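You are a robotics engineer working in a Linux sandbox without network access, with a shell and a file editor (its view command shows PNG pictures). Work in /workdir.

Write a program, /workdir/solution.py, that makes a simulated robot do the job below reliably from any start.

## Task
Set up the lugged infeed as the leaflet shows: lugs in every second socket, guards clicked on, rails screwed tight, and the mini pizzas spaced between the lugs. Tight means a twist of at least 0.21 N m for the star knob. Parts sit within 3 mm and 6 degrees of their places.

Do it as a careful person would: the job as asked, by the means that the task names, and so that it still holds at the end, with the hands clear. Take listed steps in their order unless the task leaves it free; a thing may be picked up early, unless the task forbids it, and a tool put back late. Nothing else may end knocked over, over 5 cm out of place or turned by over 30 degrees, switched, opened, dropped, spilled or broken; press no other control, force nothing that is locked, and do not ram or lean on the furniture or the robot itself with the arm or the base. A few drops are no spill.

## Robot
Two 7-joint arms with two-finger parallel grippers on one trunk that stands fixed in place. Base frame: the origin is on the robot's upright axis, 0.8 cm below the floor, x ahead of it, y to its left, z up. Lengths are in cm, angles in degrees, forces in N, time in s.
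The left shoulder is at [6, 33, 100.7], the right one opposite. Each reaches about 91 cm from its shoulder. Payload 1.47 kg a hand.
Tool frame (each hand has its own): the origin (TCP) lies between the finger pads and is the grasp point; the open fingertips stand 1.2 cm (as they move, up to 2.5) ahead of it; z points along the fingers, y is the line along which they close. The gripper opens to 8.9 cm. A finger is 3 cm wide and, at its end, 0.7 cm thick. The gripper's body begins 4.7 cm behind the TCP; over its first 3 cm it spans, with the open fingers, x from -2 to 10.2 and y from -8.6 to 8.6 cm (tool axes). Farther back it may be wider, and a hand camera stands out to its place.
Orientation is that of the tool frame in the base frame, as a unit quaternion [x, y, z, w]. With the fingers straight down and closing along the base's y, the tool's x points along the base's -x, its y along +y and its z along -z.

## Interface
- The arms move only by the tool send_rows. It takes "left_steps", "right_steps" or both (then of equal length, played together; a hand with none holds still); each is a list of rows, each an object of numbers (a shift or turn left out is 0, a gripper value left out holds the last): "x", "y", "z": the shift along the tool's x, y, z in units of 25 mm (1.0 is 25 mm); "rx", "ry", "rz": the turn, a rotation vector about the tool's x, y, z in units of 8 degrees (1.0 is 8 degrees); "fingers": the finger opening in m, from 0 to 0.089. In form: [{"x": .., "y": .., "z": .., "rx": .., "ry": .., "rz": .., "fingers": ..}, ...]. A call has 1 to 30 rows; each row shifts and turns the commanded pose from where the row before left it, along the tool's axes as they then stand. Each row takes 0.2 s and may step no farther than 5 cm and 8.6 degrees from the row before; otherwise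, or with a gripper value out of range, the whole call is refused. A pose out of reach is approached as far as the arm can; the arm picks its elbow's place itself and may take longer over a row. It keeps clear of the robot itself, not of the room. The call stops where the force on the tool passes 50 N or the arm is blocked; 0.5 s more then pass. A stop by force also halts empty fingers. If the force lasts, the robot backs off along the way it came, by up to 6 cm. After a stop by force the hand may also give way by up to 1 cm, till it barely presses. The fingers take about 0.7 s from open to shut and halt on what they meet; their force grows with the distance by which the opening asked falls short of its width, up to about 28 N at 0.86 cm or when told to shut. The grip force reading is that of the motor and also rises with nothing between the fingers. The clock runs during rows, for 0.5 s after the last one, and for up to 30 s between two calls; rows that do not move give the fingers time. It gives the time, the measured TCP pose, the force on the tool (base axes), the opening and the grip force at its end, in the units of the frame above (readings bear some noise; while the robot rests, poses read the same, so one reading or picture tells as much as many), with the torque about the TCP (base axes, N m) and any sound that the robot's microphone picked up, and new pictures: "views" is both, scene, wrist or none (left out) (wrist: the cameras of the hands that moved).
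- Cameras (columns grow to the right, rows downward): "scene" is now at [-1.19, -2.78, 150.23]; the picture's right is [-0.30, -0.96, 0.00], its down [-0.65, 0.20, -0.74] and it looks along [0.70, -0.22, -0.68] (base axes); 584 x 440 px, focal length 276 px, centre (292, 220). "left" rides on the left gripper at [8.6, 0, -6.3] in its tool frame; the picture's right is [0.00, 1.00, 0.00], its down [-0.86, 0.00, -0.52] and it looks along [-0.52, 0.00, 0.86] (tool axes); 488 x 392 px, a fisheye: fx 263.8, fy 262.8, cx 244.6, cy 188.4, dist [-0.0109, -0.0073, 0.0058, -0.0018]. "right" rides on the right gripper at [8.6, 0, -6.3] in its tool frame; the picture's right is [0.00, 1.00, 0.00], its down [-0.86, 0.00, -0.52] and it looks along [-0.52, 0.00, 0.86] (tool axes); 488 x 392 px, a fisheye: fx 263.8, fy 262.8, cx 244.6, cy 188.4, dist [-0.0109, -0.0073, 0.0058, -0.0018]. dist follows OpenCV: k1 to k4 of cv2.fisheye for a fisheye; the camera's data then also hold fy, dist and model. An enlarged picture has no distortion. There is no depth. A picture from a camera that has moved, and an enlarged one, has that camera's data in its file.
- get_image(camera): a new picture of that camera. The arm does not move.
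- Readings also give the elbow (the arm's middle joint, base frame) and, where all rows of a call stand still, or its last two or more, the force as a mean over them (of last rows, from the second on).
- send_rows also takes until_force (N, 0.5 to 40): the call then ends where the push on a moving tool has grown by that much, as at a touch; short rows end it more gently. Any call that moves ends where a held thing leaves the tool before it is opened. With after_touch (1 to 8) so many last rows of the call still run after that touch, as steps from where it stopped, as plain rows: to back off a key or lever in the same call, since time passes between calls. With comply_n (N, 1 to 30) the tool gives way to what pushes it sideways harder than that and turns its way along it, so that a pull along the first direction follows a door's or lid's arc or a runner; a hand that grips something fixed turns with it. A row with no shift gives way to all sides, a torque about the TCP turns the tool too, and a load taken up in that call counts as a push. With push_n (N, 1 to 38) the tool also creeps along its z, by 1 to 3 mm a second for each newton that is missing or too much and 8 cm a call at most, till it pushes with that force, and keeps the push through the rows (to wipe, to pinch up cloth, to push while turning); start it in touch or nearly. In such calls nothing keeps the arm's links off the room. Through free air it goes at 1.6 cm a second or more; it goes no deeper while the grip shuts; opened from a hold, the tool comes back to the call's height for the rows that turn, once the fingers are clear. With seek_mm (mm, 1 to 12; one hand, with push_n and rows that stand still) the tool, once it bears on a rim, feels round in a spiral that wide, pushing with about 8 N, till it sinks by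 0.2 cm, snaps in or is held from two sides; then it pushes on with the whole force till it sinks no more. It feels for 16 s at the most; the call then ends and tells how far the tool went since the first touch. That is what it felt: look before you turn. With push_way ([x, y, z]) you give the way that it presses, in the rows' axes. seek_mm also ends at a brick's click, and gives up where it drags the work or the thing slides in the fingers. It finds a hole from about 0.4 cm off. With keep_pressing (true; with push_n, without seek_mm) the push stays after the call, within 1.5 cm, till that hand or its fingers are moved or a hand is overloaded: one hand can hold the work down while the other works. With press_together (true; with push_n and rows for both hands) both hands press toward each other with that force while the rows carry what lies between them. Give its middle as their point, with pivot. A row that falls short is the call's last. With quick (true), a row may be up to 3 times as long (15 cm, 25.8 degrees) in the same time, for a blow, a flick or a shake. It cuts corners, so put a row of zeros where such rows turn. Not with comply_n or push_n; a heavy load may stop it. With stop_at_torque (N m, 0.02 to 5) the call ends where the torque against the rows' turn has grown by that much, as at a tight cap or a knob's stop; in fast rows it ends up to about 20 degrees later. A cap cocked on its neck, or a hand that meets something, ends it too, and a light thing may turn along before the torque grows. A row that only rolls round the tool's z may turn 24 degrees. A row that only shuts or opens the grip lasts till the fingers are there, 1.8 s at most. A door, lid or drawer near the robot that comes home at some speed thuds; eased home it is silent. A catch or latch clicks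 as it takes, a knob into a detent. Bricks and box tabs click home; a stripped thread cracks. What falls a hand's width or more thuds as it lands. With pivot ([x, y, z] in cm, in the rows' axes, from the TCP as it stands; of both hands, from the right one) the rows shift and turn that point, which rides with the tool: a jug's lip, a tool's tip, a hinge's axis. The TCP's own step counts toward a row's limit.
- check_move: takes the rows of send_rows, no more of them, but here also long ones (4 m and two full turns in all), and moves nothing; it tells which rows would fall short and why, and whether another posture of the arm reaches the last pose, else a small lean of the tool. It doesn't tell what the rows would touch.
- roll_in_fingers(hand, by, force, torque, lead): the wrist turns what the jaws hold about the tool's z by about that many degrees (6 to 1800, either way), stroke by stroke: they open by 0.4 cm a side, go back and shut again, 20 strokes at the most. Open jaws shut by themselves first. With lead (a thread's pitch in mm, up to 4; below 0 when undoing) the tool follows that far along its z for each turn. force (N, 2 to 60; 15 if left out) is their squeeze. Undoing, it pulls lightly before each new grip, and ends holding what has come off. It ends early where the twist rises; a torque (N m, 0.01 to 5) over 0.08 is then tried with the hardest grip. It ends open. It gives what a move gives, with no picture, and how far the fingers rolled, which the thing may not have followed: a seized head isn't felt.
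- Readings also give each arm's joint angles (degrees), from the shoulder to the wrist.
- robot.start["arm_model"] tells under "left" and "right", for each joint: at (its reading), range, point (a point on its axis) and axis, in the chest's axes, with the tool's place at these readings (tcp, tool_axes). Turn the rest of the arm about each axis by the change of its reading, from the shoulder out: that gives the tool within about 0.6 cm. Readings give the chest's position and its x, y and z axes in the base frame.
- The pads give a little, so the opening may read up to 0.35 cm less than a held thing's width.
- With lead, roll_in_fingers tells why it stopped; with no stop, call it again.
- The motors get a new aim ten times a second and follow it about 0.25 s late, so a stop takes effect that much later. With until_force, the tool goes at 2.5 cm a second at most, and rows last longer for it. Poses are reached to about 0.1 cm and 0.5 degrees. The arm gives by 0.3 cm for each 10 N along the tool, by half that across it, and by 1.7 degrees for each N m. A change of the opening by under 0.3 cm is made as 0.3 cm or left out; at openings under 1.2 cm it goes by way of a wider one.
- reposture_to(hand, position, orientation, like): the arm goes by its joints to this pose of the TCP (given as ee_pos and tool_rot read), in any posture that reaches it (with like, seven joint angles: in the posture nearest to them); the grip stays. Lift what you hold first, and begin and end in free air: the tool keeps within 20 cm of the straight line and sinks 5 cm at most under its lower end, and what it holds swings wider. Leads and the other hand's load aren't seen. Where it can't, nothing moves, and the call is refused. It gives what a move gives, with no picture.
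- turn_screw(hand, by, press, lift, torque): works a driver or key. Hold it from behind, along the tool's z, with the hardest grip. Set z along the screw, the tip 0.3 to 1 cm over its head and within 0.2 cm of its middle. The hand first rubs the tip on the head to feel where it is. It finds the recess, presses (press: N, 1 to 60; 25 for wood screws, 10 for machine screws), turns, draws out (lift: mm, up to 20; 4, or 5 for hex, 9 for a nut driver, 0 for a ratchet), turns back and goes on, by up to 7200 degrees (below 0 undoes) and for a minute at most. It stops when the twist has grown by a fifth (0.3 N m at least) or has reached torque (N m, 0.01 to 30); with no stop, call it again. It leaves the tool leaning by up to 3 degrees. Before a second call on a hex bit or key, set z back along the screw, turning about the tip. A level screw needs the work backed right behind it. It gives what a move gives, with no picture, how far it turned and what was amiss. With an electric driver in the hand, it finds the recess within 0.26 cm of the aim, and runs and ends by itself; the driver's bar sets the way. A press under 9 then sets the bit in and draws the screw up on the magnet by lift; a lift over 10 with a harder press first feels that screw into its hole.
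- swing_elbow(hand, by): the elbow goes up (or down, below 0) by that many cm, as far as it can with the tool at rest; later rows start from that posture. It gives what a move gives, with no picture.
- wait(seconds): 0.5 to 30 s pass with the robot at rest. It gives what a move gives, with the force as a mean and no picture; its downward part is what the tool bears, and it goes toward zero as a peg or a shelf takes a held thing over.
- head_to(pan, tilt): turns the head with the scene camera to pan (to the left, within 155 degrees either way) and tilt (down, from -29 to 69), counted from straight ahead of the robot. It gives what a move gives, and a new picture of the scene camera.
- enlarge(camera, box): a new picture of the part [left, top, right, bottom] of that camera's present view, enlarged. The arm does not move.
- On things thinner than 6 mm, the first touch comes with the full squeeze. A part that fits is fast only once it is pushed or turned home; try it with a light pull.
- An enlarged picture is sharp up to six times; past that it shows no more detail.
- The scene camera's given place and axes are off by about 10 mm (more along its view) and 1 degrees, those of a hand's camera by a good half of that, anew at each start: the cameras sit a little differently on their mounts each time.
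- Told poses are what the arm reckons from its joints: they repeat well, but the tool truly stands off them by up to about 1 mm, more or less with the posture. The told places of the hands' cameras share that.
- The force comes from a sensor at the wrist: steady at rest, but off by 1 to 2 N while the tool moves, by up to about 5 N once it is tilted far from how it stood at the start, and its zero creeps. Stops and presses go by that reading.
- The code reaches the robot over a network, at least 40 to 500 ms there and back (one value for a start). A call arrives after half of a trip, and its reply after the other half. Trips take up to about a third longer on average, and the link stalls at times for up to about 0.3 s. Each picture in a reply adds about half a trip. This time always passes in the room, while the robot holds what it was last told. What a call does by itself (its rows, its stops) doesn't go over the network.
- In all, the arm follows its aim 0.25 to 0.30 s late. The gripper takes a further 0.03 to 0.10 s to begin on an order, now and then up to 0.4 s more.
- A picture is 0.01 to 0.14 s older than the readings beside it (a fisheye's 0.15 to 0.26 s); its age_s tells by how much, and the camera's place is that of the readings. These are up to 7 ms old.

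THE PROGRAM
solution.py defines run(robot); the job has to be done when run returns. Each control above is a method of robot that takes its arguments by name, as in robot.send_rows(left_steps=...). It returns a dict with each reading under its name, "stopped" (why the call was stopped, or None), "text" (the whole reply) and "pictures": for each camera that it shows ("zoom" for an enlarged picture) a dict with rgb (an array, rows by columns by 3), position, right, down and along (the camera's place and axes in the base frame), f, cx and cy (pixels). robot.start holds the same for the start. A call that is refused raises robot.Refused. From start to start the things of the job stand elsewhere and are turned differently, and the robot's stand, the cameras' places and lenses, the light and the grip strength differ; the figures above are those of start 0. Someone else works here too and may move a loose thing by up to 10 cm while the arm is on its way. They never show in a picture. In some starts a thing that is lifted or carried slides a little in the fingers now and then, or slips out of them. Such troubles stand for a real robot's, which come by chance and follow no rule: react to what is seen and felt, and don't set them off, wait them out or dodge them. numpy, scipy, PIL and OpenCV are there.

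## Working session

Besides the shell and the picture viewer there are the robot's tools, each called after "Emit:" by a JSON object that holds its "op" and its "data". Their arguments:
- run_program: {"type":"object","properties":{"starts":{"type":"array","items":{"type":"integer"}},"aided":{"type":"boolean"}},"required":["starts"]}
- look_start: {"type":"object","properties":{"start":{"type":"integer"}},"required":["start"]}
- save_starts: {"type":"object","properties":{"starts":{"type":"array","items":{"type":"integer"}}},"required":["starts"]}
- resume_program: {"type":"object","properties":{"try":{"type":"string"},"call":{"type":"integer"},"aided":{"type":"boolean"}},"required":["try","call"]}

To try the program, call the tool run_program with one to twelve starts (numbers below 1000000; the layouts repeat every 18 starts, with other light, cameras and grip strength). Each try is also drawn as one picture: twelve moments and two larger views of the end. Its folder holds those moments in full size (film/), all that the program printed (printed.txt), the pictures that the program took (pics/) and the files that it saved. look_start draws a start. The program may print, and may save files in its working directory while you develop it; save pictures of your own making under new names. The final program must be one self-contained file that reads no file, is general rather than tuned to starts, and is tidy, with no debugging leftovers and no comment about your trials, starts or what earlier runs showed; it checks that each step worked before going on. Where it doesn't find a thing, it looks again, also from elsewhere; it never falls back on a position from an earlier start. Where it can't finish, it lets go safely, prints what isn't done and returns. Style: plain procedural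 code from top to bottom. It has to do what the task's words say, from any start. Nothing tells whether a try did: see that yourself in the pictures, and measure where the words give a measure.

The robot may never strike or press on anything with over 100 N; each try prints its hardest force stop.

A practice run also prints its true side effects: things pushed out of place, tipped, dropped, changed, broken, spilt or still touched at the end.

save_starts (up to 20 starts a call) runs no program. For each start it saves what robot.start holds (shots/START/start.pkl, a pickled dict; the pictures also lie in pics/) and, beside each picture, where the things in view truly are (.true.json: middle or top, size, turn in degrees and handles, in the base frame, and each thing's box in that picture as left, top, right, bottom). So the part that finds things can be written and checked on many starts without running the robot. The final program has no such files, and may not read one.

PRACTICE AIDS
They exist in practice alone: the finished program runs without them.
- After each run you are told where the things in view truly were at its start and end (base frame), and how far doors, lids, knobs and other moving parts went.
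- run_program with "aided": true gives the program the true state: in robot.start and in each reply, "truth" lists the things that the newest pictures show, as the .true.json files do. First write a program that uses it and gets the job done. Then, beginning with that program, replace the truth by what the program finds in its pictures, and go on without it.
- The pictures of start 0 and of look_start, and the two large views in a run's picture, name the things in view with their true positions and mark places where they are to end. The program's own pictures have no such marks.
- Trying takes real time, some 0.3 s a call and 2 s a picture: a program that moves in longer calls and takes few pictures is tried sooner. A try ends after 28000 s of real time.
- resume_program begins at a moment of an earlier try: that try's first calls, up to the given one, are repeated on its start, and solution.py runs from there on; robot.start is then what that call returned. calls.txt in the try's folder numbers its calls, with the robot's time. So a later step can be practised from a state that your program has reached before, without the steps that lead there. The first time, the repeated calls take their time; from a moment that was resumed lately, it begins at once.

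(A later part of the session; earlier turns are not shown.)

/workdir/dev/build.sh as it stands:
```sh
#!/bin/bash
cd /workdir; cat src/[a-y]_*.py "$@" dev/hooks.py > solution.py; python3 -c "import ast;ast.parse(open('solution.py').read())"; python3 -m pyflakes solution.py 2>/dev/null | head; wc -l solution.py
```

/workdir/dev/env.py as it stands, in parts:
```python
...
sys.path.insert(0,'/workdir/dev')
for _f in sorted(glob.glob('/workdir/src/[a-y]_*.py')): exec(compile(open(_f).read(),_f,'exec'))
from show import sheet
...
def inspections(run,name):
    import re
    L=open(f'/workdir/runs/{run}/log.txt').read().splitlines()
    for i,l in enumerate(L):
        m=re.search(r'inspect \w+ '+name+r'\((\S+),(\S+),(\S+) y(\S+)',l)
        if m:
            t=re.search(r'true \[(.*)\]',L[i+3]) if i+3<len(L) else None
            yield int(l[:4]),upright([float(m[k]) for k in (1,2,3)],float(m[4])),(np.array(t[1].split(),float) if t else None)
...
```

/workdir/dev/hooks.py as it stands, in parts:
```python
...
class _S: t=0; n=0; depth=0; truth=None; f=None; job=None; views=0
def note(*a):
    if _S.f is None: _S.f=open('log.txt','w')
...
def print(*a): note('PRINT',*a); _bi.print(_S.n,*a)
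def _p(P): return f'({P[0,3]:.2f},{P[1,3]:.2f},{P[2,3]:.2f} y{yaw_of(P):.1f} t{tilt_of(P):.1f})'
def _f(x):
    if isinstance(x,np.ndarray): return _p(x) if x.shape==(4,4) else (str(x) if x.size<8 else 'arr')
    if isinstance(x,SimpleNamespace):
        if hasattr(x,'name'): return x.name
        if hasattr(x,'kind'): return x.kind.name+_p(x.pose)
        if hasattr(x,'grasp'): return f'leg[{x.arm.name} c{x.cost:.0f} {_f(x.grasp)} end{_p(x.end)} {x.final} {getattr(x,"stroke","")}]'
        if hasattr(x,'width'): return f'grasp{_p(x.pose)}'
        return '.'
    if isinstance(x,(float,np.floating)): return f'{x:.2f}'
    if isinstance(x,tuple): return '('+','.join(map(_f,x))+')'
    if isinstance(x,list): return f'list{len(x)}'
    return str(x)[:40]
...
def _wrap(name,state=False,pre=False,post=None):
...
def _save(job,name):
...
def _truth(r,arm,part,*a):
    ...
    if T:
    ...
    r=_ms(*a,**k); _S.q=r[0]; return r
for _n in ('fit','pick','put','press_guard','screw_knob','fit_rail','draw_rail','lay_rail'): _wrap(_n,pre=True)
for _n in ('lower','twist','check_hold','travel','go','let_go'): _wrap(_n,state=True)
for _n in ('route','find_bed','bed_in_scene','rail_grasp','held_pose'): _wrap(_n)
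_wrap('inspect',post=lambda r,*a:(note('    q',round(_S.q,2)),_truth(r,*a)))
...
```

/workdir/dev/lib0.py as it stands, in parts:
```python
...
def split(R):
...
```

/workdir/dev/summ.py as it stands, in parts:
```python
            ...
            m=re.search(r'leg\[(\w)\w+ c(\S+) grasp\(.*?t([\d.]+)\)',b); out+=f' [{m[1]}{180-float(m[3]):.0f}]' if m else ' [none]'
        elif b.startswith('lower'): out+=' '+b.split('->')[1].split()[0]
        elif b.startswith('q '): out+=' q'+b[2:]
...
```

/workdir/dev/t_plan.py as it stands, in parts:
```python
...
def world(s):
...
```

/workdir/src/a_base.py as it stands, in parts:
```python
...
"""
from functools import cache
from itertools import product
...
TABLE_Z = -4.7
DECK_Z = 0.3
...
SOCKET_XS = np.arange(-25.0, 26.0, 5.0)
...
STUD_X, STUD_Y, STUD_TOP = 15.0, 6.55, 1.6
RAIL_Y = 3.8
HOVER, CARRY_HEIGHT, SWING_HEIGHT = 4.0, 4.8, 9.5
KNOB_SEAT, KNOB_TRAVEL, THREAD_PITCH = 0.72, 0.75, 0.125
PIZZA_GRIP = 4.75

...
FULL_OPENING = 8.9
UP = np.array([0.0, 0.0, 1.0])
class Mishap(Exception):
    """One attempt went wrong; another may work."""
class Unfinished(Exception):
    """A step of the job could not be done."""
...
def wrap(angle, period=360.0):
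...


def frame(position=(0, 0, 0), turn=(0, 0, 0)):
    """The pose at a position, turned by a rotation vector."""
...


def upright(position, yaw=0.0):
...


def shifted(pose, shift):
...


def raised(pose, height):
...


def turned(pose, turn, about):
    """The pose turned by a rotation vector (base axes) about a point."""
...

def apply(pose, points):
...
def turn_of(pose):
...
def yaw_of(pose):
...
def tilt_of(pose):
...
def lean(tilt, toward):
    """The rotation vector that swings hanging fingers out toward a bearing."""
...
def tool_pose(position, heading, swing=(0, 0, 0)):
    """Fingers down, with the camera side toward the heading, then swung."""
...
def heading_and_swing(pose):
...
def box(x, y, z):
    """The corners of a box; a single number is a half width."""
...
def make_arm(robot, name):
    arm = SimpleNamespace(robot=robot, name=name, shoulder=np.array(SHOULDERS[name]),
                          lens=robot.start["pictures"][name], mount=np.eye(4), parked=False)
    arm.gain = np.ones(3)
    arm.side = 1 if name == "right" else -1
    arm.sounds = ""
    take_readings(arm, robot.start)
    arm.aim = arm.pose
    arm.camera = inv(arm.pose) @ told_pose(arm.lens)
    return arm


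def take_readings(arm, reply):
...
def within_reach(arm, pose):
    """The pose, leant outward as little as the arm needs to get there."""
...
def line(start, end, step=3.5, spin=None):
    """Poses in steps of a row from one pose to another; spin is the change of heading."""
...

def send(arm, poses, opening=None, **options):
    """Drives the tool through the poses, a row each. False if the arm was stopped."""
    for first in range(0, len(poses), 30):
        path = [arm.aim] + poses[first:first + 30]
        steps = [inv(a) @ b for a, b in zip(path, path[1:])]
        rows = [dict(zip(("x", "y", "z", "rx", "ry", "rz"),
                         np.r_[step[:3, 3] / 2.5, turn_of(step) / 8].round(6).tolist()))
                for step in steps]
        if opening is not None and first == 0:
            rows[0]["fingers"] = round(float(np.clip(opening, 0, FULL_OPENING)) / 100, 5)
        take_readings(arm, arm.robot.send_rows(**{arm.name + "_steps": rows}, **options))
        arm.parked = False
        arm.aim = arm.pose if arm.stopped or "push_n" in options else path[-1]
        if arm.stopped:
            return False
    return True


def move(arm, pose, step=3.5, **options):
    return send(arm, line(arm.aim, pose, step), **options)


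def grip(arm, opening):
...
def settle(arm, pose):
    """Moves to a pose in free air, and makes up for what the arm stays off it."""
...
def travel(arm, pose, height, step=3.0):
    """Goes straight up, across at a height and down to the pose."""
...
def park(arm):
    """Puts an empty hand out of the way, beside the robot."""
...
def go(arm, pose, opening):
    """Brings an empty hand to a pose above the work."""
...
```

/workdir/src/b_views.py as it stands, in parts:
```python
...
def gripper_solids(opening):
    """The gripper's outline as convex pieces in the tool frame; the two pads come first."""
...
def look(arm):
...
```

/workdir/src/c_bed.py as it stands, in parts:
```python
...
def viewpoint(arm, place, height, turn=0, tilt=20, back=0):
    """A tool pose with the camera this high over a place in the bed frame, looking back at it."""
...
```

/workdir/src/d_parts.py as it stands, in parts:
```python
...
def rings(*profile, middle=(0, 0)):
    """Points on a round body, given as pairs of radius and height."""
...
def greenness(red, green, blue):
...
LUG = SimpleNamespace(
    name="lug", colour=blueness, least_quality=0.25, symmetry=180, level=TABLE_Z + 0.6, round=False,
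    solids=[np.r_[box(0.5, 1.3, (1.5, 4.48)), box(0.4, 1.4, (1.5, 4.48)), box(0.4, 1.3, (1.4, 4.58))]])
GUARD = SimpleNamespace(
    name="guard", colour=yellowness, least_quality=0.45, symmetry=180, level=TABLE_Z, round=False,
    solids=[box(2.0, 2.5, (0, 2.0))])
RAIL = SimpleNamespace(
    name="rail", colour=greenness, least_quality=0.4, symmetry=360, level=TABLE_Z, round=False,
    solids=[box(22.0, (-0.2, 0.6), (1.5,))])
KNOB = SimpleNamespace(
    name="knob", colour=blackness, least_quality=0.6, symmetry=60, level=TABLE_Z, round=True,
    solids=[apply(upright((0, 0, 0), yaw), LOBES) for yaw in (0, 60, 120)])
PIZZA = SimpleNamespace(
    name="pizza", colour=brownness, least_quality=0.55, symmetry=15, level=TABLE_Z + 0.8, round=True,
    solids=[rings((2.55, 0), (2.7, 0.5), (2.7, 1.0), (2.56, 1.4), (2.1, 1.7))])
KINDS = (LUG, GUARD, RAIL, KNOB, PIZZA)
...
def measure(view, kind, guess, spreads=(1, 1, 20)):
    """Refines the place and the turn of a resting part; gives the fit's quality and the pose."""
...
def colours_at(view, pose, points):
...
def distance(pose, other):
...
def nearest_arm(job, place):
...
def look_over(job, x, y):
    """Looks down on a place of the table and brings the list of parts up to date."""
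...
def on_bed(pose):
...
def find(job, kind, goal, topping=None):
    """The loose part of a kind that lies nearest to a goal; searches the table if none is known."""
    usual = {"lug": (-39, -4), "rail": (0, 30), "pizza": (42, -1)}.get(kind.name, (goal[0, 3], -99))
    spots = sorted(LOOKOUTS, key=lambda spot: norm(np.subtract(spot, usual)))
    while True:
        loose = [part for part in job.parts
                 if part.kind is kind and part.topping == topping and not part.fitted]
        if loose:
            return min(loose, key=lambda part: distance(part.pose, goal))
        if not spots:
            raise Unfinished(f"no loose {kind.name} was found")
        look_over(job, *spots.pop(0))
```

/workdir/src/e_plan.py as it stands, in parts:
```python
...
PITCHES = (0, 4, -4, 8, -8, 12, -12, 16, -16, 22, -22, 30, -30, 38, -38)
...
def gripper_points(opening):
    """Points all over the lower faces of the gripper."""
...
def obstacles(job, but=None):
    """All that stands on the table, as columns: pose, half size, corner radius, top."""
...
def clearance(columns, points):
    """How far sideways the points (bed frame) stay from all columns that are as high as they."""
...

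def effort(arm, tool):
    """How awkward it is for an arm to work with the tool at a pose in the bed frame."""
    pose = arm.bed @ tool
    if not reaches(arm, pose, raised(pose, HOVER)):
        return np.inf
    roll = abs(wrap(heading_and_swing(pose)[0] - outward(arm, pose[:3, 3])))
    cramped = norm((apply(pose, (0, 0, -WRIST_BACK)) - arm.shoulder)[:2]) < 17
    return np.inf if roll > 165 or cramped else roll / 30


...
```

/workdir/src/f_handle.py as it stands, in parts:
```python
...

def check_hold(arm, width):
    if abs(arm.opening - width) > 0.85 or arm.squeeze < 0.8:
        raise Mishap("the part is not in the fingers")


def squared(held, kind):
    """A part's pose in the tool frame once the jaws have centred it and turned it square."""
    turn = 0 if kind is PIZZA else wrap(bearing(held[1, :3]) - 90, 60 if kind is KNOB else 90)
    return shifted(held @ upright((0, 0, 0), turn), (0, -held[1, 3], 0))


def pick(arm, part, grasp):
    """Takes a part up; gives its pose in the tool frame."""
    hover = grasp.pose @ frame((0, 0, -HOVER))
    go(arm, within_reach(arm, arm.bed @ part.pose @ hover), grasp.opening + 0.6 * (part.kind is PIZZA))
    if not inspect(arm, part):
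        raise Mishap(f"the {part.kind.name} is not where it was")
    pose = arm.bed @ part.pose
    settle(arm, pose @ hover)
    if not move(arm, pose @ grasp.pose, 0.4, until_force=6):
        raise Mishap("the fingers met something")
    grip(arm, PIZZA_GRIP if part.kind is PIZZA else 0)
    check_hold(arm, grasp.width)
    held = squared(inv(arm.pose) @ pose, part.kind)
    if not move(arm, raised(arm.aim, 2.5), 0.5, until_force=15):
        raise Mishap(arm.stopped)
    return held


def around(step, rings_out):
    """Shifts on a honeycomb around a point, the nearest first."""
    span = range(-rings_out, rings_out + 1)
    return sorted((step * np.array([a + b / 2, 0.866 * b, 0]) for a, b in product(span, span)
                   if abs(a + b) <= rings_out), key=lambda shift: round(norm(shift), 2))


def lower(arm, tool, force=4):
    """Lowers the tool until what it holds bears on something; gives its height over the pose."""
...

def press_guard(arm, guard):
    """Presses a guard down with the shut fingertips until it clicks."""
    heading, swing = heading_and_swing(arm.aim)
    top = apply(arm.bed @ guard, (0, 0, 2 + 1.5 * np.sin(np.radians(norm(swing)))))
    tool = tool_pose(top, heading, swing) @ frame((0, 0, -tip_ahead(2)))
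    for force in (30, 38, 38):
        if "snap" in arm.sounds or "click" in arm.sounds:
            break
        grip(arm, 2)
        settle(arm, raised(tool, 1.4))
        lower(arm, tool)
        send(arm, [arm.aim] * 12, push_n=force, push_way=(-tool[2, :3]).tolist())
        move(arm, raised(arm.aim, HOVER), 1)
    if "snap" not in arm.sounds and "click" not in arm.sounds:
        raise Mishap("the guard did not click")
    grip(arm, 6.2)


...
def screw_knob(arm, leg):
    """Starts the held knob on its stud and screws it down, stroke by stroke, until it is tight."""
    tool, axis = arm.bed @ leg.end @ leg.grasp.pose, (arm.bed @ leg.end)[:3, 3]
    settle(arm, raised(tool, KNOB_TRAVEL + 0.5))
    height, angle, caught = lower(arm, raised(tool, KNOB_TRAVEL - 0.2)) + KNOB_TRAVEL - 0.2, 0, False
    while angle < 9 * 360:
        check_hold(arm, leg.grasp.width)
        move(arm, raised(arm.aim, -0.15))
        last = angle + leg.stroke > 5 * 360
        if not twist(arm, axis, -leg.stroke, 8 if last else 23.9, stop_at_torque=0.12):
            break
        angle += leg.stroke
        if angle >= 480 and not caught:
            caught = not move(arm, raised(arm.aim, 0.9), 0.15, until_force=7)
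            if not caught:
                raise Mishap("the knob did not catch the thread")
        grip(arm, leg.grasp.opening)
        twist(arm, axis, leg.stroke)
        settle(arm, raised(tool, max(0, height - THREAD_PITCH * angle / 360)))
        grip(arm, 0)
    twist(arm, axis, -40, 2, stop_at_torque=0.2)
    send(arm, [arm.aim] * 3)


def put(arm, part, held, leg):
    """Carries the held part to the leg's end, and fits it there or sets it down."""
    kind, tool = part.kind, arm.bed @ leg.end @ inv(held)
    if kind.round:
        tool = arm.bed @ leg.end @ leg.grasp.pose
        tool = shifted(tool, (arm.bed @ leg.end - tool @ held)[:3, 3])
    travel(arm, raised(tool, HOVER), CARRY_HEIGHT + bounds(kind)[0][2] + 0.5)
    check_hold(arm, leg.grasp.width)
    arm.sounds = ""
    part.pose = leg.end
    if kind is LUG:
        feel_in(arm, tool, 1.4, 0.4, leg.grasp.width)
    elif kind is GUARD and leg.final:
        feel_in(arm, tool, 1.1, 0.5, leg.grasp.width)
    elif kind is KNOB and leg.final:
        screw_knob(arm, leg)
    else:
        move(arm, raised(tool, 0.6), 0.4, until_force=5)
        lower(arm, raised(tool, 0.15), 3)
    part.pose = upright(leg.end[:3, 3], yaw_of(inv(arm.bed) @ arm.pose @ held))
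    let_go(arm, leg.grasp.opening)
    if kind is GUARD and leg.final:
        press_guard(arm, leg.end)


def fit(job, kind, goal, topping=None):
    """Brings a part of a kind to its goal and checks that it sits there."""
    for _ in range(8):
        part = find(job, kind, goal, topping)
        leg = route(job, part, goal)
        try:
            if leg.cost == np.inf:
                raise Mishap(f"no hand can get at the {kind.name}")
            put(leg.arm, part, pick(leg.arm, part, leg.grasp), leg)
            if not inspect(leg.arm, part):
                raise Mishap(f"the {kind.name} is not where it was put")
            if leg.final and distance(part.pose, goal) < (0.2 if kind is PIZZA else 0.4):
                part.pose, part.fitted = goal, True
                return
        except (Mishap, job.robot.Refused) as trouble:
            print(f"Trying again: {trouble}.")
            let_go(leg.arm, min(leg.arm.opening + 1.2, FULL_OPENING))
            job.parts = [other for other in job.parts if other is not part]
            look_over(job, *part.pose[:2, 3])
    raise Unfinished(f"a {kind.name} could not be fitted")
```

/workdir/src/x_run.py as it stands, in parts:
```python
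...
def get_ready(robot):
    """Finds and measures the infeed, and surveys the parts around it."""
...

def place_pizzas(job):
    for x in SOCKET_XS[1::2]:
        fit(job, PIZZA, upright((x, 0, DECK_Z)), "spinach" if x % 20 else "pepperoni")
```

```bash
cd /workdir && python3 - <<'EOF'
import re
def sub(f,a,b,c=1):
    s=open(f).read(); assert a in s,(f,a); open(f,'w').write(s.replace(a,b) if c==0 else s.replace(a,b,c))
A,D,E,F,X=('src/'+n+'.py' for n in ('a_base','d_parts','e_plan','f_handle','x_run'))
sub(D,'rings((2.55, 0), (2.7, 0.5), (2.7, 1.0), (2.56, 1.4), (2.1, 1.7))','rings((2.7, 0.2), (2.7, 1.2), (2.5, 1.7))')
sub(D,'solids=[box(22.0, (-0.2, 0.6), (1.5,))]','solids=[np.r_[box(22.0, (-0.2, 0.6), (1.5,)), box(22.0, (0.6,), (0.3,))]]')
sub(A,'from functools import cache','import re\nfrom functools import cache')
sub(A,'PIZZA_GRIP = 4.75','PIZZA_GRIP = 4.65')
sub(A,'    arm.sounds = ""\n','    arm.sounds, arm.width = "", None\n')
s=open(A).read()
i,j=s.index('def send('),s.index('def move(')
s=s[:i]+'''def holds(arm):
    """Whether the part that the hand took is still between its fingers."""
    return arm.width is not None and abs(arm.opening - arm.width) < 0.7 and arm.squeeze > 0.8


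def check_hold(arm):
    if arm.width is not None and not holds(arm):
        raise Mishap("the part is not in the fingers")


def send(arm, poses, opening=None, **options):
    """Drives the tool through the poses, a row each. False if the arm was stopped."""
    path = [arm.aim] + poses[:30]
    steps = [inv(a) @ b for a, b in zip(path, path[1:])]
    rows = [dict(zip(("x", "y", "z", "rx", "ry", "rz"),
                     np.r_[step[:3, 3] / 2.5, turn_of(step) / 8].round(6).tolist()))
            for step in steps]
    if opening is not None:
        rows[0]["fingers"] = round(float(np.clip(opening, 0, FULL_OPENING)) / 100, 5)
    take_readings(arm, arm.robot.send_rows(**{arm.name + "_steps": rows}, **options))
    arm.parked = False
    arm.aim = arm.pose if arm.stopped or "push_n" in options else path[-1]
    rest = poses[30:]
    if "left the tool" in (arm.stopped or ""):
        # A light grip that settles is also reported as a loss, so the fingers are asked again.
        row = int((re.findall(r"row (\\d+)", arm.stopped) or [len(rows)])[0])
        take_readings(arm, arm.robot.wait(seconds=0.5))
        rest = line(arm.aim, poses[row - 1], 0.4) + poses[row:]
    check_hold(arm)
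    return not arm.stopped and (not rest or send(arm, rest, **options))


'''+s[j:]
open(A,'w').write(s)
sub(E,'def effort(arm, tool):','def effort(arm, tool, hover=HOVER):')
sub(E,'raised(pose, HOVER)):\n        return np.inf','raised(pose, hover)):\n        return np.inf')
s=open(F).read()
i,j=s.index('def check_hold('),s.index('def squared(')
s=s[:i]+'''def close_on(arm, width, opening=0.0):
    """Shuts the fingers on a part that keeps them this far apart."""
    grip(arm, opening)
    arm.width = width
    check_hold(arm)


def release(arm, opening):
    arm.width = None
    grip(arm, opening)


'''+s[j:]
i,j=s.index('def around('),s.index('def press_guard(')
s=s[:i]+'''def lower(arm, tool, force=4, beyond=0.25):
    """Lowers the tool until what it holds bears on something; gives its height over the pose."""
    move(arm, raised(tool, -beyond), 0.15, until_force=force)
    return arm.pose[2, 3] - tool[2, 3]


def feel_in(arm, tool, rim, slack, force, turns=(0,)):
    """Taps around a pose until the held part sinks past a rim this high above it.

    The taps lie on a grid of shifts and turns, and follow the place that went deepest.
    """
    untried = list(product(range(-5, 6), range(-5, 6), turns))
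    best, lowest = np.zeros(3), np.inf
    for _ in range(30):
        untried.sort(key=lambda trial: norm(trial - best) + 0.2 * norm(trial) + 0.01 * trial[1])
        trial = np.array(untried.pop(0))
        place = shifted(turned(tool, 0.4 * trial[2] * UP, tool[:3, 3]), arm.bed[:3, :2] @ trial[:2] * 0.13)
        settle(arm, raised(place, rim + 0.4))
        height = lower(arm, place, force)
        if height < slack:
            return
        if height < lowest - 0.06:
            best, lowest = trial, height
        move(arm, raised(place, rim + 0.4))
    raise Mishap("the part did not go in")


def let_go(arm, opening):
    release(arm, opening)
    move(arm, arm.aim @ frame((0, 0, -HOVER)), 1.5)


'''+s[j:]
s=s.replace('''    grip(arm, PIZZA_GRIP if part.kind is PIZZA else 0)
    check_hold(arm, grasp.width)
''','''    close_on(arm, *((PIZZA_GRIP, PIZZA_GRIP) if part.kind is PIZZA else (grasp.width, 0)))
''')
s=s.replace('        check_hold(arm, leg.grasp.width)\n','').replace('    check_hold(arm, leg.grasp.width)\n','')
s=s.replace('        grip(arm, leg.grasp.opening)\n','        release(arm, leg.grasp.opening)\n').replace('        grip(arm, 0)\n','        close_on(arm, leg.grasp.width)\n')
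s=s.replace('feel_in(arm, tool, 1.4, 0.4, leg.grasp.width)','feel_in(arm, tool, 1.4, 0.4, 10)').replace('feel_in(arm, tool, 1.1, 0.5, leg.grasp.width)','feel_in(arm, tool, 1.1, 0.5, 10)')
s=s.replace('(0.2 if kind is PIZZA else 0.4)','(0.17 if kind is PIZZA else 0.4)')
open(F,'w').write(s)
open('src/g_rails.py','w').write('''

# ---------------------------------------------------------------- handling the rails

RAIL_WIDTH, RAIL_OPENING, RAIL_HOVER = 1.2, 2.6, 2.2
LIFT_ROLL, DRAG_ROLL = 26, 34


def pinch_pose(along, heading, pitch, roll, first_roll):
    """The tool's pose in a rail's frame: set on the bar at one roll, then brought to another."""
    middle = (along, 0, 0.75 + 0.35 * abs(np.sin(np.radians(first_roll))))
    pose = frame(middle, (first_roll, 0, 0)) @ tool_pose((0, 0, 0), heading, lean(pitch, 0))
    lowest = apply(pose, gripper_solids(RAIL_OPENING)[:2])[..., 2].min()
    return turned(pose @ frame((0, 0, (0.1 - lowest) / pose[2, 2])), (roll - first_roll, 0, 0), middle)


def least_roll(job, rail, pose, pinch, most, first_roll=None):
    """The least roll about the bar with which a pinch works on the rail at a pose, or None."""
    columns = obstacles(job, rail)
    for roll in sorted(range(-most, most + 1, 2), key=abs):
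        tool = pose @ pinch_pose(*pinch.style, roll, roll if first_roll is None else first_roll)
        if (effort(pinch.arm, tool, RAIL_HOVER) < np.inf
                and clearance(columns, apply(raised(tool, 0.3), gripper_points(RAIL_OPENING))) > 0.3):
            return roll
    return None


def pinches(job, rail, most, alongs=(0,), pitches=(0,)):
    """The ways to pinch a rail where it lies, the most upright first."""
    found = []
    for arm, *style in product(job.arms, alongs, (0, 180), pitches):
        pinch = SimpleNamespace(arm=arm, style=style)
        pinch.roll = least_roll(job, rail, rail.pose, pinch, most)
        if pinch.roll is not None:
            pinch.pose = pinch_pose(*style, pinch.roll, pinch.roll)
            pinch.cost = (abs(pinch.roll) + 0.3 * abs(style[0]) + 0.2 * abs(style[2])
                          + 0.1 * effort(arm, rail.pose @ pinch.pose, RAIL_HOVER))
            found.append(pinch)
    return sorted(found, key=lambda pinch: pinch.cost)


def rail_leg(job, rail, options, way):
    """The first pair of a pinch and an end pose that works, or None."""
    for pinch, end in options:
        roll = least_roll(job, rail, end, pinch, DRAG_ROLL, pinch.roll)
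        if roll is not None:
            return SimpleNamespace(arm=pinch.arm, pinch=pinch, end=end, way=way,
                                   tool=pinch.arm.bed @ end @ pinch_pose(*pinch.style, roll, pinch.roll))
    return None


def handier_places(job, rail):
    """Places on the table, nearer to a shoulder, from which a rail can be lifted by its middle."""
    x, y = rail.pose[:2, 3]
    places = []
    for outward_by, new_y in product(range(0, 13, 2), np.arange(15.2, max(y, 18), 0.7)):
        pose = upright((x + np.sign(x) * outward_by, new_y, TABLE_Z), 180 * round(yaw_of(rail.pose) / 180))
        others = SimpleNamespace(**{**vars(job), "parts": [part for part in job.parts if part is not rail]})
        for pinch in pinches(others, SimpleNamespace(pose=pose), LIFT_ROLL)[:1]:
            places.append((pinch.cost + 0.6 * distance(pose, rail.pose), pose))
    return [pose for _, pose in sorted(places, key=lambda place: place[0])]


def rail_route(job, rail, goal):
    """A rail is dragged within reach, carried to the deck, and from there set on its studs."""
    if on_bed(rail.pose) and abs(wrap(yaw_of(rail.pose) - yaw_of(goal))) < 10:
        return rail_leg(job, rail, product(pinches(job, rail, LIFT_ROLL, pitches=PITCHES[:11]), [goal]), seat_rail)
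    return (rail_leg(job, rail, [(pinch, shifted(goal, (10 * pinch.arm.side, 0.18 * goal[1, 3], 0)))
                                 for pinch in pinches(job, rail, LIFT_ROLL)], carry_rail)
            or rail_leg(job, rail, [(pinch, place) for place, pinch in product(
                handier_places(job, rail), pinches(job, rail, DRAG_ROLL, (0, 5, -5, 10, -10, 19, -19)))], drag_rail))


def survey_rail(arm, rail):
    """Measures a rail from high enough to see both its ends."""
    go(arm, viewpoint(arm, rail.pose[:3, 3], 25, tilt=25), FULL_OPENING)
    quality, pose = measure(look(arm), RAIL, arm.bed @ rail.pose, (1, 1, 3))
    if quality < RAIL.least_quality:
        raise Mishap("the rail is not where it was")
    rail.pose = inv(arm.bed) @ pose


def pinch_rail(arm, rail, pinch):
    """Feels for the surface beside the bar with the fingertips and shuts them on the bar."""
    tool = arm.bed @ rail.pose @ pinch.pose
    go(arm, within_reach(arm, raised(tool, HOVER)), RAIL_OPENING)
    strip = box(pinch.style[0] + np.linspace(-2.5, 2.5, 9), (0.2,), (1.5,))
    if greenness(*colours_at(look(arm), arm.bed @ rail.pose, strip).T + 5)[1].mean() < 0.5:
        raise Mishap("the rail is not where it was")
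    settle(arm, raised(tool, RAIL_HOVER))
    if lower(arm, tool, 3, 0.6) > 0.35:
        raise Mishap("the fingers met something")
    move(arm, arm.aim @ frame((0, 0, 0.6 * np.tan(np.radians(abs(pinch.roll))) - 0.1)))
    close_on(arm, RAIL_WIDTH + 0.2)


def drag_rail(arm, leg):
    if not move(arm, raised(leg.tool, 0.2), 0.4, until_force=15):
        raise Mishap(arm.stopped)


def carry_rail(arm, leg):
    """Lifts the rail over the lugs, turns it round there if need be, and lays it on the deck."""
    heading = heading_and_swing(leg.tool)[0]
    half_turns = round((heading_and_swing(arm.aim)[0] - heading) / 180)
    over = apply(arm.bed, (leg.end[0, 3], -RAIL_Y, 9.5))
    move(arm, within_reach(arm, raised(arm.aim, 3)), 0.3)
    for pose in (tool_pose(over, heading + 180 * half_turns), tool_pose(over, heading), raised(leg.tool, 2)):
        travel(arm, within_reach(arm, pose), 7, 2)
    lower(arm, leg.tool, 4, 0.8)


def seat_rail(arm, leg):
    move(arm, raised(arm.aim, RAIL_HOVER), 0.5)
    move(arm, raised(leg.tool, RAIL_HOVER), 1)
    feel_in(arm, leg.tool, STUD_TOP - DECK_Z, 0.35, 3, (-2, -1, 0, 1, 2))


def fit_rail(job, goal):
    """Brings a rail to its goal and checks that it lies there."""
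    for _ in range(10):
        rail = find(job, RAIL, goal)
        arm = nearest_arm(job, rail.pose[:3, 3])
        try:
            survey_rail(arm, rail)
            if distance(rail.pose, goal) < 0.3:
                rail.pose, rail.fitted = goal, True
                return
            leg = rail_route(job, rail, goal)
            if leg is None:
                raise Unfinished("no hand can get at the rail")
            arm = leg.arm
            pinch_rail(arm, rail, leg.pinch)
            leg.way(arm, leg)
            rail.pose = leg.end
            let_go(arm, RAIL_OPENING)
        except (Mishap, job.robot.Refused) as trouble:
            print(f"Trying again: {trouble}.")
            let_go(arm, min(arm.opening + 1.2, FULL_OPENING))
            job.parts = [other for other in job.parts if other is not rail]
            look_over(job, *rail.pose[:2, 3])
    raise Unfinished("a rail could not be fitted")
''')
sub(X,'def place_pizzas','''def fit_rails(job):
    for side in (1, -1):
        fit_rail(job, upright((0, side * RAIL_Y, DECK_Z), 90 + 90 * side))


def fit_knobs(job):
    for x, y in product((STUD_X, -STUD_X), (STUD_Y, -STUD_Y)):
        fit(job, KNOB, upright((x, y, KNOB_SEAT)))


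def place_pizzas''')
EOF
cat > dev/t_rail.py <<'EOF'
__name__='x'; exec(open('/workdir/dev/t_plan.py').read())
for s in map(int,sys.argv[1:]):
    job=world(s); t=time.time(); o=[]
    for p,x in zip([p for p in job.parts if p.kind is LUG],SOCKET_XS[::2]): p.pose,p.fitted=upright((x,0,-1.4)),True
    for p,x in zip([p for p in job.parts if p.kind is GUARD],(28.9,-28.9)): p.pose,p.fitted=upright((x,0,.3)),True
    R=sorted([p for p in job.parts if p.kind is RAIL],key=lambda p:p.pose[0,3])
    for rail in R:
      p0=rail.pose
      for side in (1,-1):
        goal=upright((0,side*RAIL_Y,DECK_Z),90+90*side); rail.pose=p0; o.append('|')
        for _ in range(4):
            leg=rail_route(job,rail,goal)
            if leg is None: o.append('FAIL'); break
            o.append(f'{leg.way.__name__[0]}:{leg.arm.name[0]}{abs(leg.pinch.roll)}>{180-tilt_of(leg.tool):.0f}'+(f'(s{leg.pinch.style[0]} {leg.end[0,3]:.0f},{leg.end[1,3]:.1f})' if leg.way is drag_rail else '')+(f'p{leg.pinch.style[2]}' if leg.pinch.style[2] else '')); rail.pose=leg.end
            if leg.way is seat_rail: break
      rail.pose=p0
    print(s,*o,round(time.time()-t),flush=True)
EOF
timeout 550 python3 dev/t_rail.py $(seq 0 17) 32 68
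```

```text
0 | d:l22>22(s-19 -34,15.2) c:l22>16 s:r0>0 | d:l22>22(s-19 -34,15.2) c:l22>0 s:r0>0 | c:r12>0 s:r0>0 | c:r12>0 s:r0>0 2
1 | c:l18>2 s:l0>13p-12 | c:l18>0 s:r0>0 | c:r20>0 s:r0>0 | c:r20>0 s:r0>0 1
2 | c:l14>0 s:l0>9p-8 | c:l14>0 s:l0>0 | d:r32>20(s5 33,15.2) c:r18>2 s:r0>9p8 | d:r32>20(s5 33,15.2) c:r18>0 s:r0>0 3
3 | d:l28>28(s-19 -36,15.2) c:l22>12 s:r0>12p12 | d:l28>28(s-19 -36,15.2) c:l22>0 s:r0>0 | c:r10>0 s:r0>0 | c:r10>0 s:r0>0 2
4 | d:l30>14(s-5 -28,15.2) c:l14>2 s:l0>13p-12 | d:l30>14(s-5 -28,15.2) c:l14>0 s:r0>0 | c:r24>0 s:r0>2 | c:r24>0 s:r0>0 3
5 | c:l12>0 s:l0>0 | c:l12>0 s:l0>0 | d:r16>14(s10 28,15.2) c:r14>2 s:r0>16p16 | d:r16>14(s10 28,15.2) c:r14>0 s:l0>0 2
6 | c:l24>6 s:l0>22p-22 | c:l24>0 s:l0>2 | d:r34>20(s-10 34,15.2) c:r22>0 s:r0>2 | d:r34>20(s-10 34,15.2) c:r22>0 s:r0>0 3
7 | c:l24>6 s:r0>8p8 | c:l24>0 s:r0>0 | c:r10>0 s:r0>0 | c:r10>0 s:r0>0 0
8 | c:l16>0 s:l0>9p-8 | c:l16>0 s:r0>0 | d:r24>10(s5 20,15.2) c:r12>0 s:r0>2 | d:r24>10(s5 20,15.2) c:r12>0 s:r0>0 3
9 | d:l30>22(s-10 -35,15.2) c:l22>8 s:r2>22p22 | d:l30>22(s-10 -35,15.2) c:l22>0 s:r0>0 | c:r16>0 s:r0>0 | c:r16>0 s:r0>0 2
10 | d:l28>16(s0 -25,15.2) c:l16>0 s:l0>6p-4 | d:l28>16(s0 -25,15.2) c:l16>0 s:l0>0 | c:r26>0 s:r0>9p8 | c:r26>0 s:l0>0 3
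11 | d:l34>18(s-10 -33,15.2) c:l20>14 s:r0>4p4 | d:l34>18(s-10 -33,15.2) c:l20>0 s:r0>0 | c:r14>0 s:r0>0 | c:r14>0 s:r0>0 3
12 | c:l24>6 s:r0>4p4 | c:l24>0 s:l0>2 | c:r16>0 s:r0>0 | c:r16>0 s:r0>0 1
13 | FAIL | FAIL | c:r24>2 s:r0>9p8 | c:r24>0 s:r0>0 2
14 | FAIL | FAIL | FAIL | FAIL 3
15 | d:l14>16(s-19 -30,15.2) c:l16>8 s:r0>0 | d:l14>16(s-19 -30,15.2) c:l16>0 s:r0>0 | c:r16>0 s:r0>0 | c:r16>0 s:r0>0 2
16 | c:l16>0 s:l0>6p-4 | c:l16>0 s:l0>0 | c:r20>0 s:r0>6p4 | c:r20>0 s:r0>0 1
17 | c:r8>0 s:r0>0 | c:r8>0 s:r0>0 | c:r0>0 s:r0>0 | c:r0>0 s:r0>0 0
32 | d:l14>4(s-10 -32,15.2) c:l8>8 s:r0>0 | d:l14>4(s-10 -32,15.2) c:l8>0 s:r0>0 | c:r22>0 s:r0>0 | c:r22>0 s:r0>0 2
68 | c:r2>0 s:r0>0 | c:r2>0 s:r0>0 | c:r0>0 s:r0>0 | c:r0>0 s:r0>0 0
```

```bash
cd /workdir && cat > dev/ed.py <<'EOF'
A,B,C,D,E,F,G,X=('/workdir/src/'+n+'.py' for n in ('a_base','b_views','c_bed','d_parts','e_plan','f_handle','g_rails','x_run')); H='/workdir/dev/hooks.py'
def sub(f,a,b,c=1):
    s=open(f).read(); assert a in s,(f,a); open(f,'w').write(s.replace(a,b) if c==0 else s.replace(a,b,c))
def redef(f,name,text):
    import re
    s=open(f).read(); m=re.search(r'^def '+name+r'\(.*?(?=^\S|\Z)',s[:]+'',re.S|re.M)
    i=m.start(); n=re.search(r'\n\n\n(?=\S)|\n*\Z',s[i:]); j=i+n.start()
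    open(f,'w').write(s[:i]+text.strip('\n')+s[j:] if text else s[:i]+s[j:].lstrip('\n'))
EOF
python3 - <<'EOF'
exec(open('/workdir/dev/ed.py').read())
redef(G,'handier_places','''
def handier_places(job, rail):
    """Places on the table, nearer to a shoulder, from which a rail can be lifted by its middle."""
    (x, y), yaw = rail.pose[:2, 3], 180 * round(yaw_of(rail.pose) / 180)
    places = []
    for outward_by, new_y in product(range(0, 13, 2), np.arange(11.8 if yaw else 15.2, max(y, 18), 0.7)):
        pose = upright((x + np.sign(x) * outward_by, new_y, TABLE_Z), yaw)
        for pinch in pinches(job, rail, pose, LIFT_ROLL)[:1]:
            places.append((pinch.cost + 0.6 * distance(pose, rail.pose), pose))
    return [pose for _, pose in sorted(places, key=lambda place: place[0])]
''')
sub(G,'def pinches(job, rail, most,','def pinches(job, rail, pose, most,')
sub(G,'The ways to pinch a rail where it lies','The ways to pinch a rail at a pose')
sub(G,'least_roll(job, rail, rail.pose, pinch, most)','least_roll(job, rail, pose, pinch, most)')
sub(G,'effort(arm, rail.pose @ pinch.pose','effort(arm, pose @ pinch.pose')
redef(G,'rail_route','''
def rail_route(job, rail, goal):
    """A rail is dragged within reach, carried to the deck, and from there set on its studs."""
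    if on_bed(rail.pose) and abs(wrap(yaw_of(rail.pose) - yaw_of(goal))) < 10:
        holds_middle = pinches(job, rail, rail.pose, LIFT_ROLL, pitches=PITCHES[:11])
        return rail_leg(job, rail, product([goal], holds_middle), seat_rail)
    carries = [(shifted(goal, (10 * pinch.arm.side, 0.18 * goal[1, 3], 0)), pinch)
               for pinch in pinches(job, rail, rail.pose, LIFT_ROLL)]
    anywhere = pinches(job, rail, rail.pose, DRAG_ROLL, (0, 5, -5, 10, -10, 19, -19))
    return (rail_leg(job, rail, carries, carry_rail)
            or rail_leg(job, rail, product(handier_places(job, rail), anywhere), drag_rail))
''')
sub(G,'for pinch, end in options:','for end, pinch in options:')
sub(G,'The first pair of a pinch and an end pose','The first pair of an end pose and a pinch')
sub(G,'rail = find(job, RAIL, goal)','rail = find(job, RAIL, upright((25 * nearest_arm(job, goal[:3, 3]).side * np.sign(goal[1, 3]), 17, 0)))')
sub(D,'"rail": (0, 30)','"rail": goal[:2, 3]')
sub(H,"'fit_rail','draw_rail','lay_rail')","'fit_rail','drag_rail','carry_rail','seat_rail','pinch_rail')")
sub(H,"'check_hold','travel','go','let_go')","'close_on','travel','go','let_go')")
sub(H,"'rail_grasp','held_pose'): _wrap(_n)","'rail_route','held_pose'): _wrap(_n)\n_wrap('survey_rail',post=lambda r,*a:(note('    q',round(_S.q,2)),_truth(r,*a)))")
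sub(H,"        if hasattr(x,'width')","        if hasattr(x,'pinch'): return f'rleg[{x.way.__name__} {x.arm.name} {x.pinch.style} r{x.pinch.roll} end{_p(x.end)}]'\n        if hasattr(x,'width')")
sub('/workdir/dev/summ.py',"        elif b.startswith('lower')","        elif b.startswith('rail_route'): out+=' ['+b.split('->')[1].split(' end')[0][6:]+']'\n        elif b.startswith('twist'): out+='+' if '-> True' in b else ' T'+re.search(r'T\\[(.*?)\\]',b)[1].split()[-1]\n        elif b.startswith('lower')")
EOF
cat > dev/e8.py <<'EOF'
def run(robot):
    job=get_ready(robot)
    for k,step in enumerate((fit_lugs,fit_guards,fit_rails,fit_knobs,place_pizzas)):
        step(job); _save(job,f'job{k}.pkl'); note('SAVED',k)
    for a in job.arms: park(a)
EOF
timeout 550 python3 dev/t_rail.py 13 14; dev/build.sh dev/e8.py
```

```text
13 | d:l24>22(s10 -34,11.8) c:l20>12 s:l6>25p-22 | d:l24>22(s10 -34,11.8) c:l20>0 s:l0>4 | c:r24>2 s:r0>9p8 | c:r24>0 s:r0>0 4
14 | FAIL | FAIL | FAIL | FAIL 3
1366 solution.py
```

Emit:
{"op": "run_program", "data": {"starts": [2,3,7,13], "aided": true}}

```text
start 2: the program crashed; ended at 503 s after 324 calls; force stops 0; side effects: none; picture: runs/015_start2/film.png
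truly, at the start (base frame, cm): pusher lug middle [57.8, 41.1, 76.1], turned -87.0 degrees; pusher lug middle [58.0, 36.1, 76.1], turned -87.0 degrees; pusher lug middle [62.3, 41.3, 76.1], turned -87.0 degrees; pusher lug middle [62.5, 36.3, 76.1], turned -87.0 degrees; pusher lug middle [66.7, 41.6, 76.1], turned -87.0 degrees; pusher lug middle [67.0, 36.6, 76.1], turned -87.0 degrees; guide rail middle [81.5, 28.2, 73.9], turned -78.0 degrees; guide rail middle [88.1, -20.7, 73.9], turned -88.0 degrees; pepperoni mini pizza middle [61.6, -42.8, 74.8], turned -90.0 degrees; spinach mini pizza middle [77.6, -50.8, 74.8], turned -40.0 degrees; pepperoni mini pizza middle [61.6, -50.8, 74.8], turned 10.0 degrees; spinach mini pizza middle [69.6, -42.8, 74.8], turned 60.0 degrees; pepperoni mini pizza middle [77.6, -42.8, 74.8], turned 110.0 degrees; sprocket guard middle [55.0, 17.1, 74.2], turned -70.0 degrees; sprocket guard middle [57.5, -15.2, 74.2], turned -84.0 degrees; star knob middle [51.7, 26.8, 74.5], turned -160.0 degrees
truly, at the end (base frame, cm): pusher lug middle [68.8, -5.6, 81.2], turned -87.0 degrees; pusher lug middle [69.4, -15.4, 78.8], turned -87.0 degrees; pusher lug middle [68.8, -7.3, 78.4], turned -87.0 degrees; pusher lug middle [66.7, -3.2, 78.7], turned 28.0 degrees; pusher lug middle [74.6, -7.0, 78.7], turned -169.0 degrees; pusher lug middle [69.9, -25.4, 78.8], turned -87.0 degrees; guide rail middle [81.5, 28.2, 73.9], turned -78.0 degrees; guide rail middle [88.1, -20.7, 73.9], turned -88.0 degrees; pepperoni mini pizza middle [61.6, -42.8, 74.8], turned -90.0 degrees; spinach mini pizza middle [77.6, -50.8, 74.8], turned -40.0 degrees; pepperoni mini pizza middle [61.6, -50.8, 74.8], turned 10.0 degrees; spinach mini pizza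 middle [69.6, -42.8, 74.8], turned 60.0 degrees; pepperoni mini pizza middle [77.6, -42.8, 74.8], turned 110.0 degrees; sprocket guard middle [55.0, 17.1, 74.2], turned -70.0 degrees; sprocket guard middle [57.5, -15.2, 74.2], turned -84.0 degrees; star knob middle [51.7, 26.8, 74.5], turned -160.0 degrees
133 Trying again: the part is not in the fingers.
173 Trying again: the arm did not get there.
197 Trying again: the arm did not get there.
219 Trying again: the arm did not get there.
270 Trying again: no hand can get at the lug.
Traceback (most recent call last):
  File "solution.py", line 1364, in run
    try: _run(_R(robot))
         ~~~~^^^^^^^^^^^
  File "solution.py", line 1285, in run
    step(job); _save(job,f'job{k}.pkl'); note('SAVED',k)
    ~~~~^^^^^
  File "solution.py", line 1259, in fit_lugs
    fit(job, LUG, upright((x, 0, -1.4)))
    ~~~^^^^^^^^^^^^^^^^^^^^^^^^^^^^^^^^^
  File "solution.py", line 1320, in w
    try: r=fn(*a,**k)
           ~~^^^^^^^^
  File "solution.py", line 1076, in fit
    part = find(job, kind, goal, topping)
  File "solution.py", line 781, in find
    raise Unfinished(f"no loose {kind.name} was found")
<run_path>.Unfinished: no loose lug was found

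start 3: the program crashed; ended at 661 s after 436 calls; force stops 0; side effects: none; picture: runs/015_start3/film.png
truly, at the start (base frame, cm): pusher lug middle [63.4, 30.7, 76.2], turned -96.0 degrees; pusher lug middle [62.8, 25.7, 76.2], turned -96.0 degrees; pusher lug middle [67.9, 30.2, 76.2], turned -96.0 degrees; pusher lug middle [67.3, 25.2, 76.2], turned -96.0 degrees; pusher lug middle [72.3, 29.7, 76.2], turned -96.0 degrees; pusher lug middle [71.8, 24.7, 76.2], turned -96.0 degrees; guide rail middle [86.8, 9.8, 74.0], turned -91.0 degrees; guide rail middle [79.7, -41.2, 74.0], turned -103.0 degrees; pepperoni mini pizza middle [50.5, -50.2, 74.9], turned -35.0 degrees; spinach mini pizza middle [66.4, -61.6, 74.9], turned -46.0 degrees; pepperoni mini pizza middle [50.5, -60.0, 74.9], turned 4.0 degrees; spinach mini pizza middle [59.2, -52.8, 74.9], turned 54.0 degrees; pepperoni mini pizza middle [67.2, -53.6, 74.9], turned 104.0 degrees; sprocket guard middle [54.3, 8.6, 74.3], turned -117.0 degrees; sprocket guard middle [52.1, -23.0, 74.3], turned -16.0 degrees; star knob middle [56.9, 20.2, 74.6], turned 141.0 degrees
truly, at the end (base frame, cm): pusher lug middle [69.9, 12.8, 78.9], turned -97.0 degrees; pusher lug middle [66.5, -17.0, 78.9], turned -97.0 degrees; pusher lug middle [68.8, 2.9, 78.9], turned -96.0 degrees; pusher lug middle [65.4, -26.9, 78.9], turned -96.0 degrees; pusher lug middle [67.7, -7.0, 78.9], turned -97.0 degrees; pusher lug middle [64.3, -36.8, 78.9], turned -96.0 degrees; guide rail middle [88.0, 15.8, 74.0], turned -97.0 degrees; guide rail middle [72.7, -12.6, 79.0], turned 83.0 degrees; pepperoni mini pizza middle [50.5, -50.2, 74.9], turned -35.0 degrees; spinach mini pizza middle [66.4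, -61.6, 74.9], turned -46.0 degrees; pepperoni mini pizza middle [50.5, -60.0, 74.9], turned 4.0 degrees; spinach mini pizza middle [59.2, -52.8, 74.9], turned 54.0 degrees; pepperoni mini pizza middle [67.2, -53.6, 74.9], turned 104.0 degrees; sprocket guard middle [70.3, 16.7, 79.3], turned 84.0 degrees; sprocket guard middle [63.8, -40.7, 79.3], turned -96.0 degrees; star knob middle [56.9, 20.2, 74.6], turned 141.0 degrees
363 Trying again: the part is not in the fingers.
384 Trying again: the part is not in the fingers.
407 Trying again: the part is not in the fingers.
427 Trying again: the part is not in the fingers.
Traceback (most recent call last):
  File "solution.py", line 1364, in run
    try: _run(_R(robot))
         ~~~~^^^^^^^^^^^
  File "solution.py", line 1285, in run
    step(job); _save(job,f'job{k}.pkl'); note('SAVED',k)
    ~~~~^^^^^
  File "solution.py", line 1271, in fit_rails
    fit_rail(job, upright((0, side * RAIL_Y, DECK_Z), 90 + 90 * side))
    ~~~~~~~~^^^^^^^^^^^^^^^^^^^^^^^^^^^^^^^^^^^^^^^^^^^^^^^^^^^^^^^^^^
  File "solution.py", line 1320, in w
    try: r=fn(*a,**k)
           ~~^^^^^^^^
  File "solution.py", line 1224, in fit_rail
    raise Unfinished("no hand can get at the rail")
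<run_path>.Unfinished: no hand can get at the rail

start 7: the program ran to its end; ended at 1650 s after 902 calls; force stops 0; side effects: none; picture: runs/015_start7/film.png
truly, at the start (base frame, cm): pusher lug middle [59.2, 31.6, 76.1], turned -93.0 degrees; pusher lug middle [58.9, 26.6, 76.1], turned -93.0 degrees; pusher lug middle [63.7, 31.4, 76.1], turned -93.0 degrees; pusher lug middle [63.4, 26.4, 76.1], turned -93.0 degrees; pusher lug middle [68.2, 31.2, 76.1], turned -93.0 degrees; pusher lug middle [67.9, 26.2, 76.1], turned -93.0 degrees; guide rail middle [83.8, 17.0, 73.9], turned -100.0 degrees; guide rail middle [79.6, -34.5, 73.9], turned -87.0 degrees; pepperoni mini pizza middle [51.6, -50.8, 74.8], turned -86.0 degrees; spinach mini pizza middle [68.1, -57.7, 74.8], turned -36.0 degrees; pepperoni mini pizza middle [52.1, -58.8, 74.8], turned 14.0 degrees; spinach mini pizza middle [59.6, -50.3, 74.8], turned 64.0 degrees; pepperoni mini pizza middle [67.6, -49.7, 74.8], turned 114.0 degrees; sprocket guard middle [51.3, 8.2, 74.2], turned -98.0 degrees; sprocket guard middle [51.8, -26.7, 74.2], turned -102.0 degrees; star knob middle [54.7, 1.1, 74.5], turned 167.0 degrees
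truly, at the end (base frame, cm): pusher lug middle [66.9, 14.2, 78.8], turned -92.0 degrees; pusher lug middle [65.5, -15.7, 78.8], turned -92.0 degrees; pusher lug middle [66.4, 4.2, 78.8], turned -93.0 degrees; pusher lug middle [65.1, -25.7, 78.8], turned -93.0 degrees; pusher lug middle [66.0, -5.7, 78.8], turned -92.0 degrees; pusher lug middle [64.5, -35.7, 78.8], turned -92.0 degrees; guide rail middle [60.1, -10.4, 78.9], turned -93.0 degrees; guide rail middle [71.3, -10.9, 78.9], turned 88.0 degrees; pepperoni mini pizza middle [66.6, 9.3, 79.0], turned -93.0 degrees; spinach mini pizza middle [65.3, -20.7, 79.0], turned 21.0 degrees; pepperoni mini pizza middle [65.8, -10.7, 79.0], turned 51.0 degrees; spinach mini pizza middle [66.3, -0.8, 79.0], turned 95.0 degrees; pepperoni mini pizza middle [64.9, -30.7, 79.0], turned 99.0 degrees; sprocket guard middle [67.1, 18.1, 79.2], turned -93.0 degrees; sprocket guard middle [64.4, -39.6, 79.2], turned -93.0 degrees; star knob middle [72.9, 4.0, 80.0], turned -174.0 degrees

start 13: the program crashed; ended at 561 s after 351 calls; force stops 0; side effects: none; picture: runs/015_start13/film.png
truly, at the start (base frame, cm): pusher lug middle [66.1, 36.9, 76.3], turned -95.0 degrees; pusher lug middle [65.7, 31.9, 76.3], turned -95.0 degrees; pusher lug middle [70.6, 36.5, 76.3], turned -95.0 degrees; pusher lug middle [70.2, 31.6, 76.3], turned -95.0 degrees; pusher lug middle [75.1, 36.2, 76.3], turned -95.0 degrees; pusher lug middle [74.7, 31.2, 76.3], turned -95.0 degrees; guide rail middle [89.1, 19.7, 74.2], turned 89.0 degrees; guide rail middle [85.8, -34.7, 74.2], turned -91.0 degrees; pepperoni mini pizza middle [55.5, -49.1, 75.1], turned -84.0 degrees; spinach mini pizza middle [72.3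, -55.3, 75.1], turned -34.0 degrees; pepperoni mini pizza middle [56.4, -57.0, 75.1], turned 16.0 degrees; spinach mini pizza middle [63.5, -48.2, 75.1], turned 66.0 degrees; pepperoni mini pizza middle [71.4, -47.3, 75.1], turned 116.0 degrees; sprocket guard middle [61.1, 9.1, 74.4], turned -100.0 degrees; sprocket guard middle [56.2, -19.1, 74.4], turned 86.0 degrees; star knob middle [58.8, 24.7, 74.8], turned -161.0 degrees
truly, at the end (base frame, cm): pusher lug middle [73.3, 19.3, 79.0], turned -95.0 degrees; pusher lug middle [70.9, -10.6, 79.0], turned -95.0 degrees; pusher lug middle [72.5, 9.3, 79.0], turned -94.0 degrees; pusher lug middle [70.0, -20.6, 79.0], turned -95.0 degrees; pusher lug middle [71.7, -0.6, 79.0], turned -94.0 degrees; pusher lug middle [69.2, -30.5, 79.0], turned -95.0 degrees; guide rail middle [89.1, 19.7, 74.2], turned 89.0 degrees; guide rail middle [85.8, -34.7, 74.2], turned -91.0 degrees; pepperoni mini pizza middle [55.5, -49.1, 75.1], turned -84.0 degrees; spinach mini pizza middle [72.3, -55.3, 75.1], turned -34.0 degrees; pepperoni mini pizza middle [56.4, -57.0, 75.1], turned 16.0 degrees; spinach mini pizza middle [63.5, -48.2, 75.1], turned 66.0 degrees; pepperoni mini pizza middle [71.4, -47.3, 75.1], turned 116.0 degrees; sprocket guard middle [61.1, 9.1, 74.4], turned -100.0 degrees; sprocket guard middle [68.9, -34.5, 79.4], turned 85.0 degrees; star knob middle [58.8, 24.7, 74.8], turned -161.0 degrees
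267 Trying again: the guard is not where it was.
278 Trying again: the guard is not where it was.
289 Trying again: the guard is not where it was.
300 Trying again: the guard is not where it was.
311 Trying again: the guard is not where it was.
323 Trying again: the guard is not where it was.
334 Trying again: the guard is not where it was.
345 Trying again: the guard is not where it was.
Traceback (most recent call last):
  File "solution.py", line 1364, in run
    try: _run(_R(robot))
         ~~~~^^^^^^^^^^^
  File "solution.py", line 1285, in run
    step(job); _save(job,f'job{k}.pkl'); note('SAVED',k)
    ~~~~^^^^^
  File "solution.py", line 1266, in fit_guards
    fit(job, GUARD, upright((x, 0, DECK_Z)))
    ~~~^^^^^^^^^^^^^^^^^^^^^^^^^^^^^^^^^^^^^
  File "solution.py", line 1320, in w
    try: r=fn(*a,**k)
           ~~^^^^^^^^
  File "solution.py", line 1092, in fit
    raise Unfinished(f"a {kind.name} could not be fitted")
<run_path>.Unfinished: a guard could not be fitted
```

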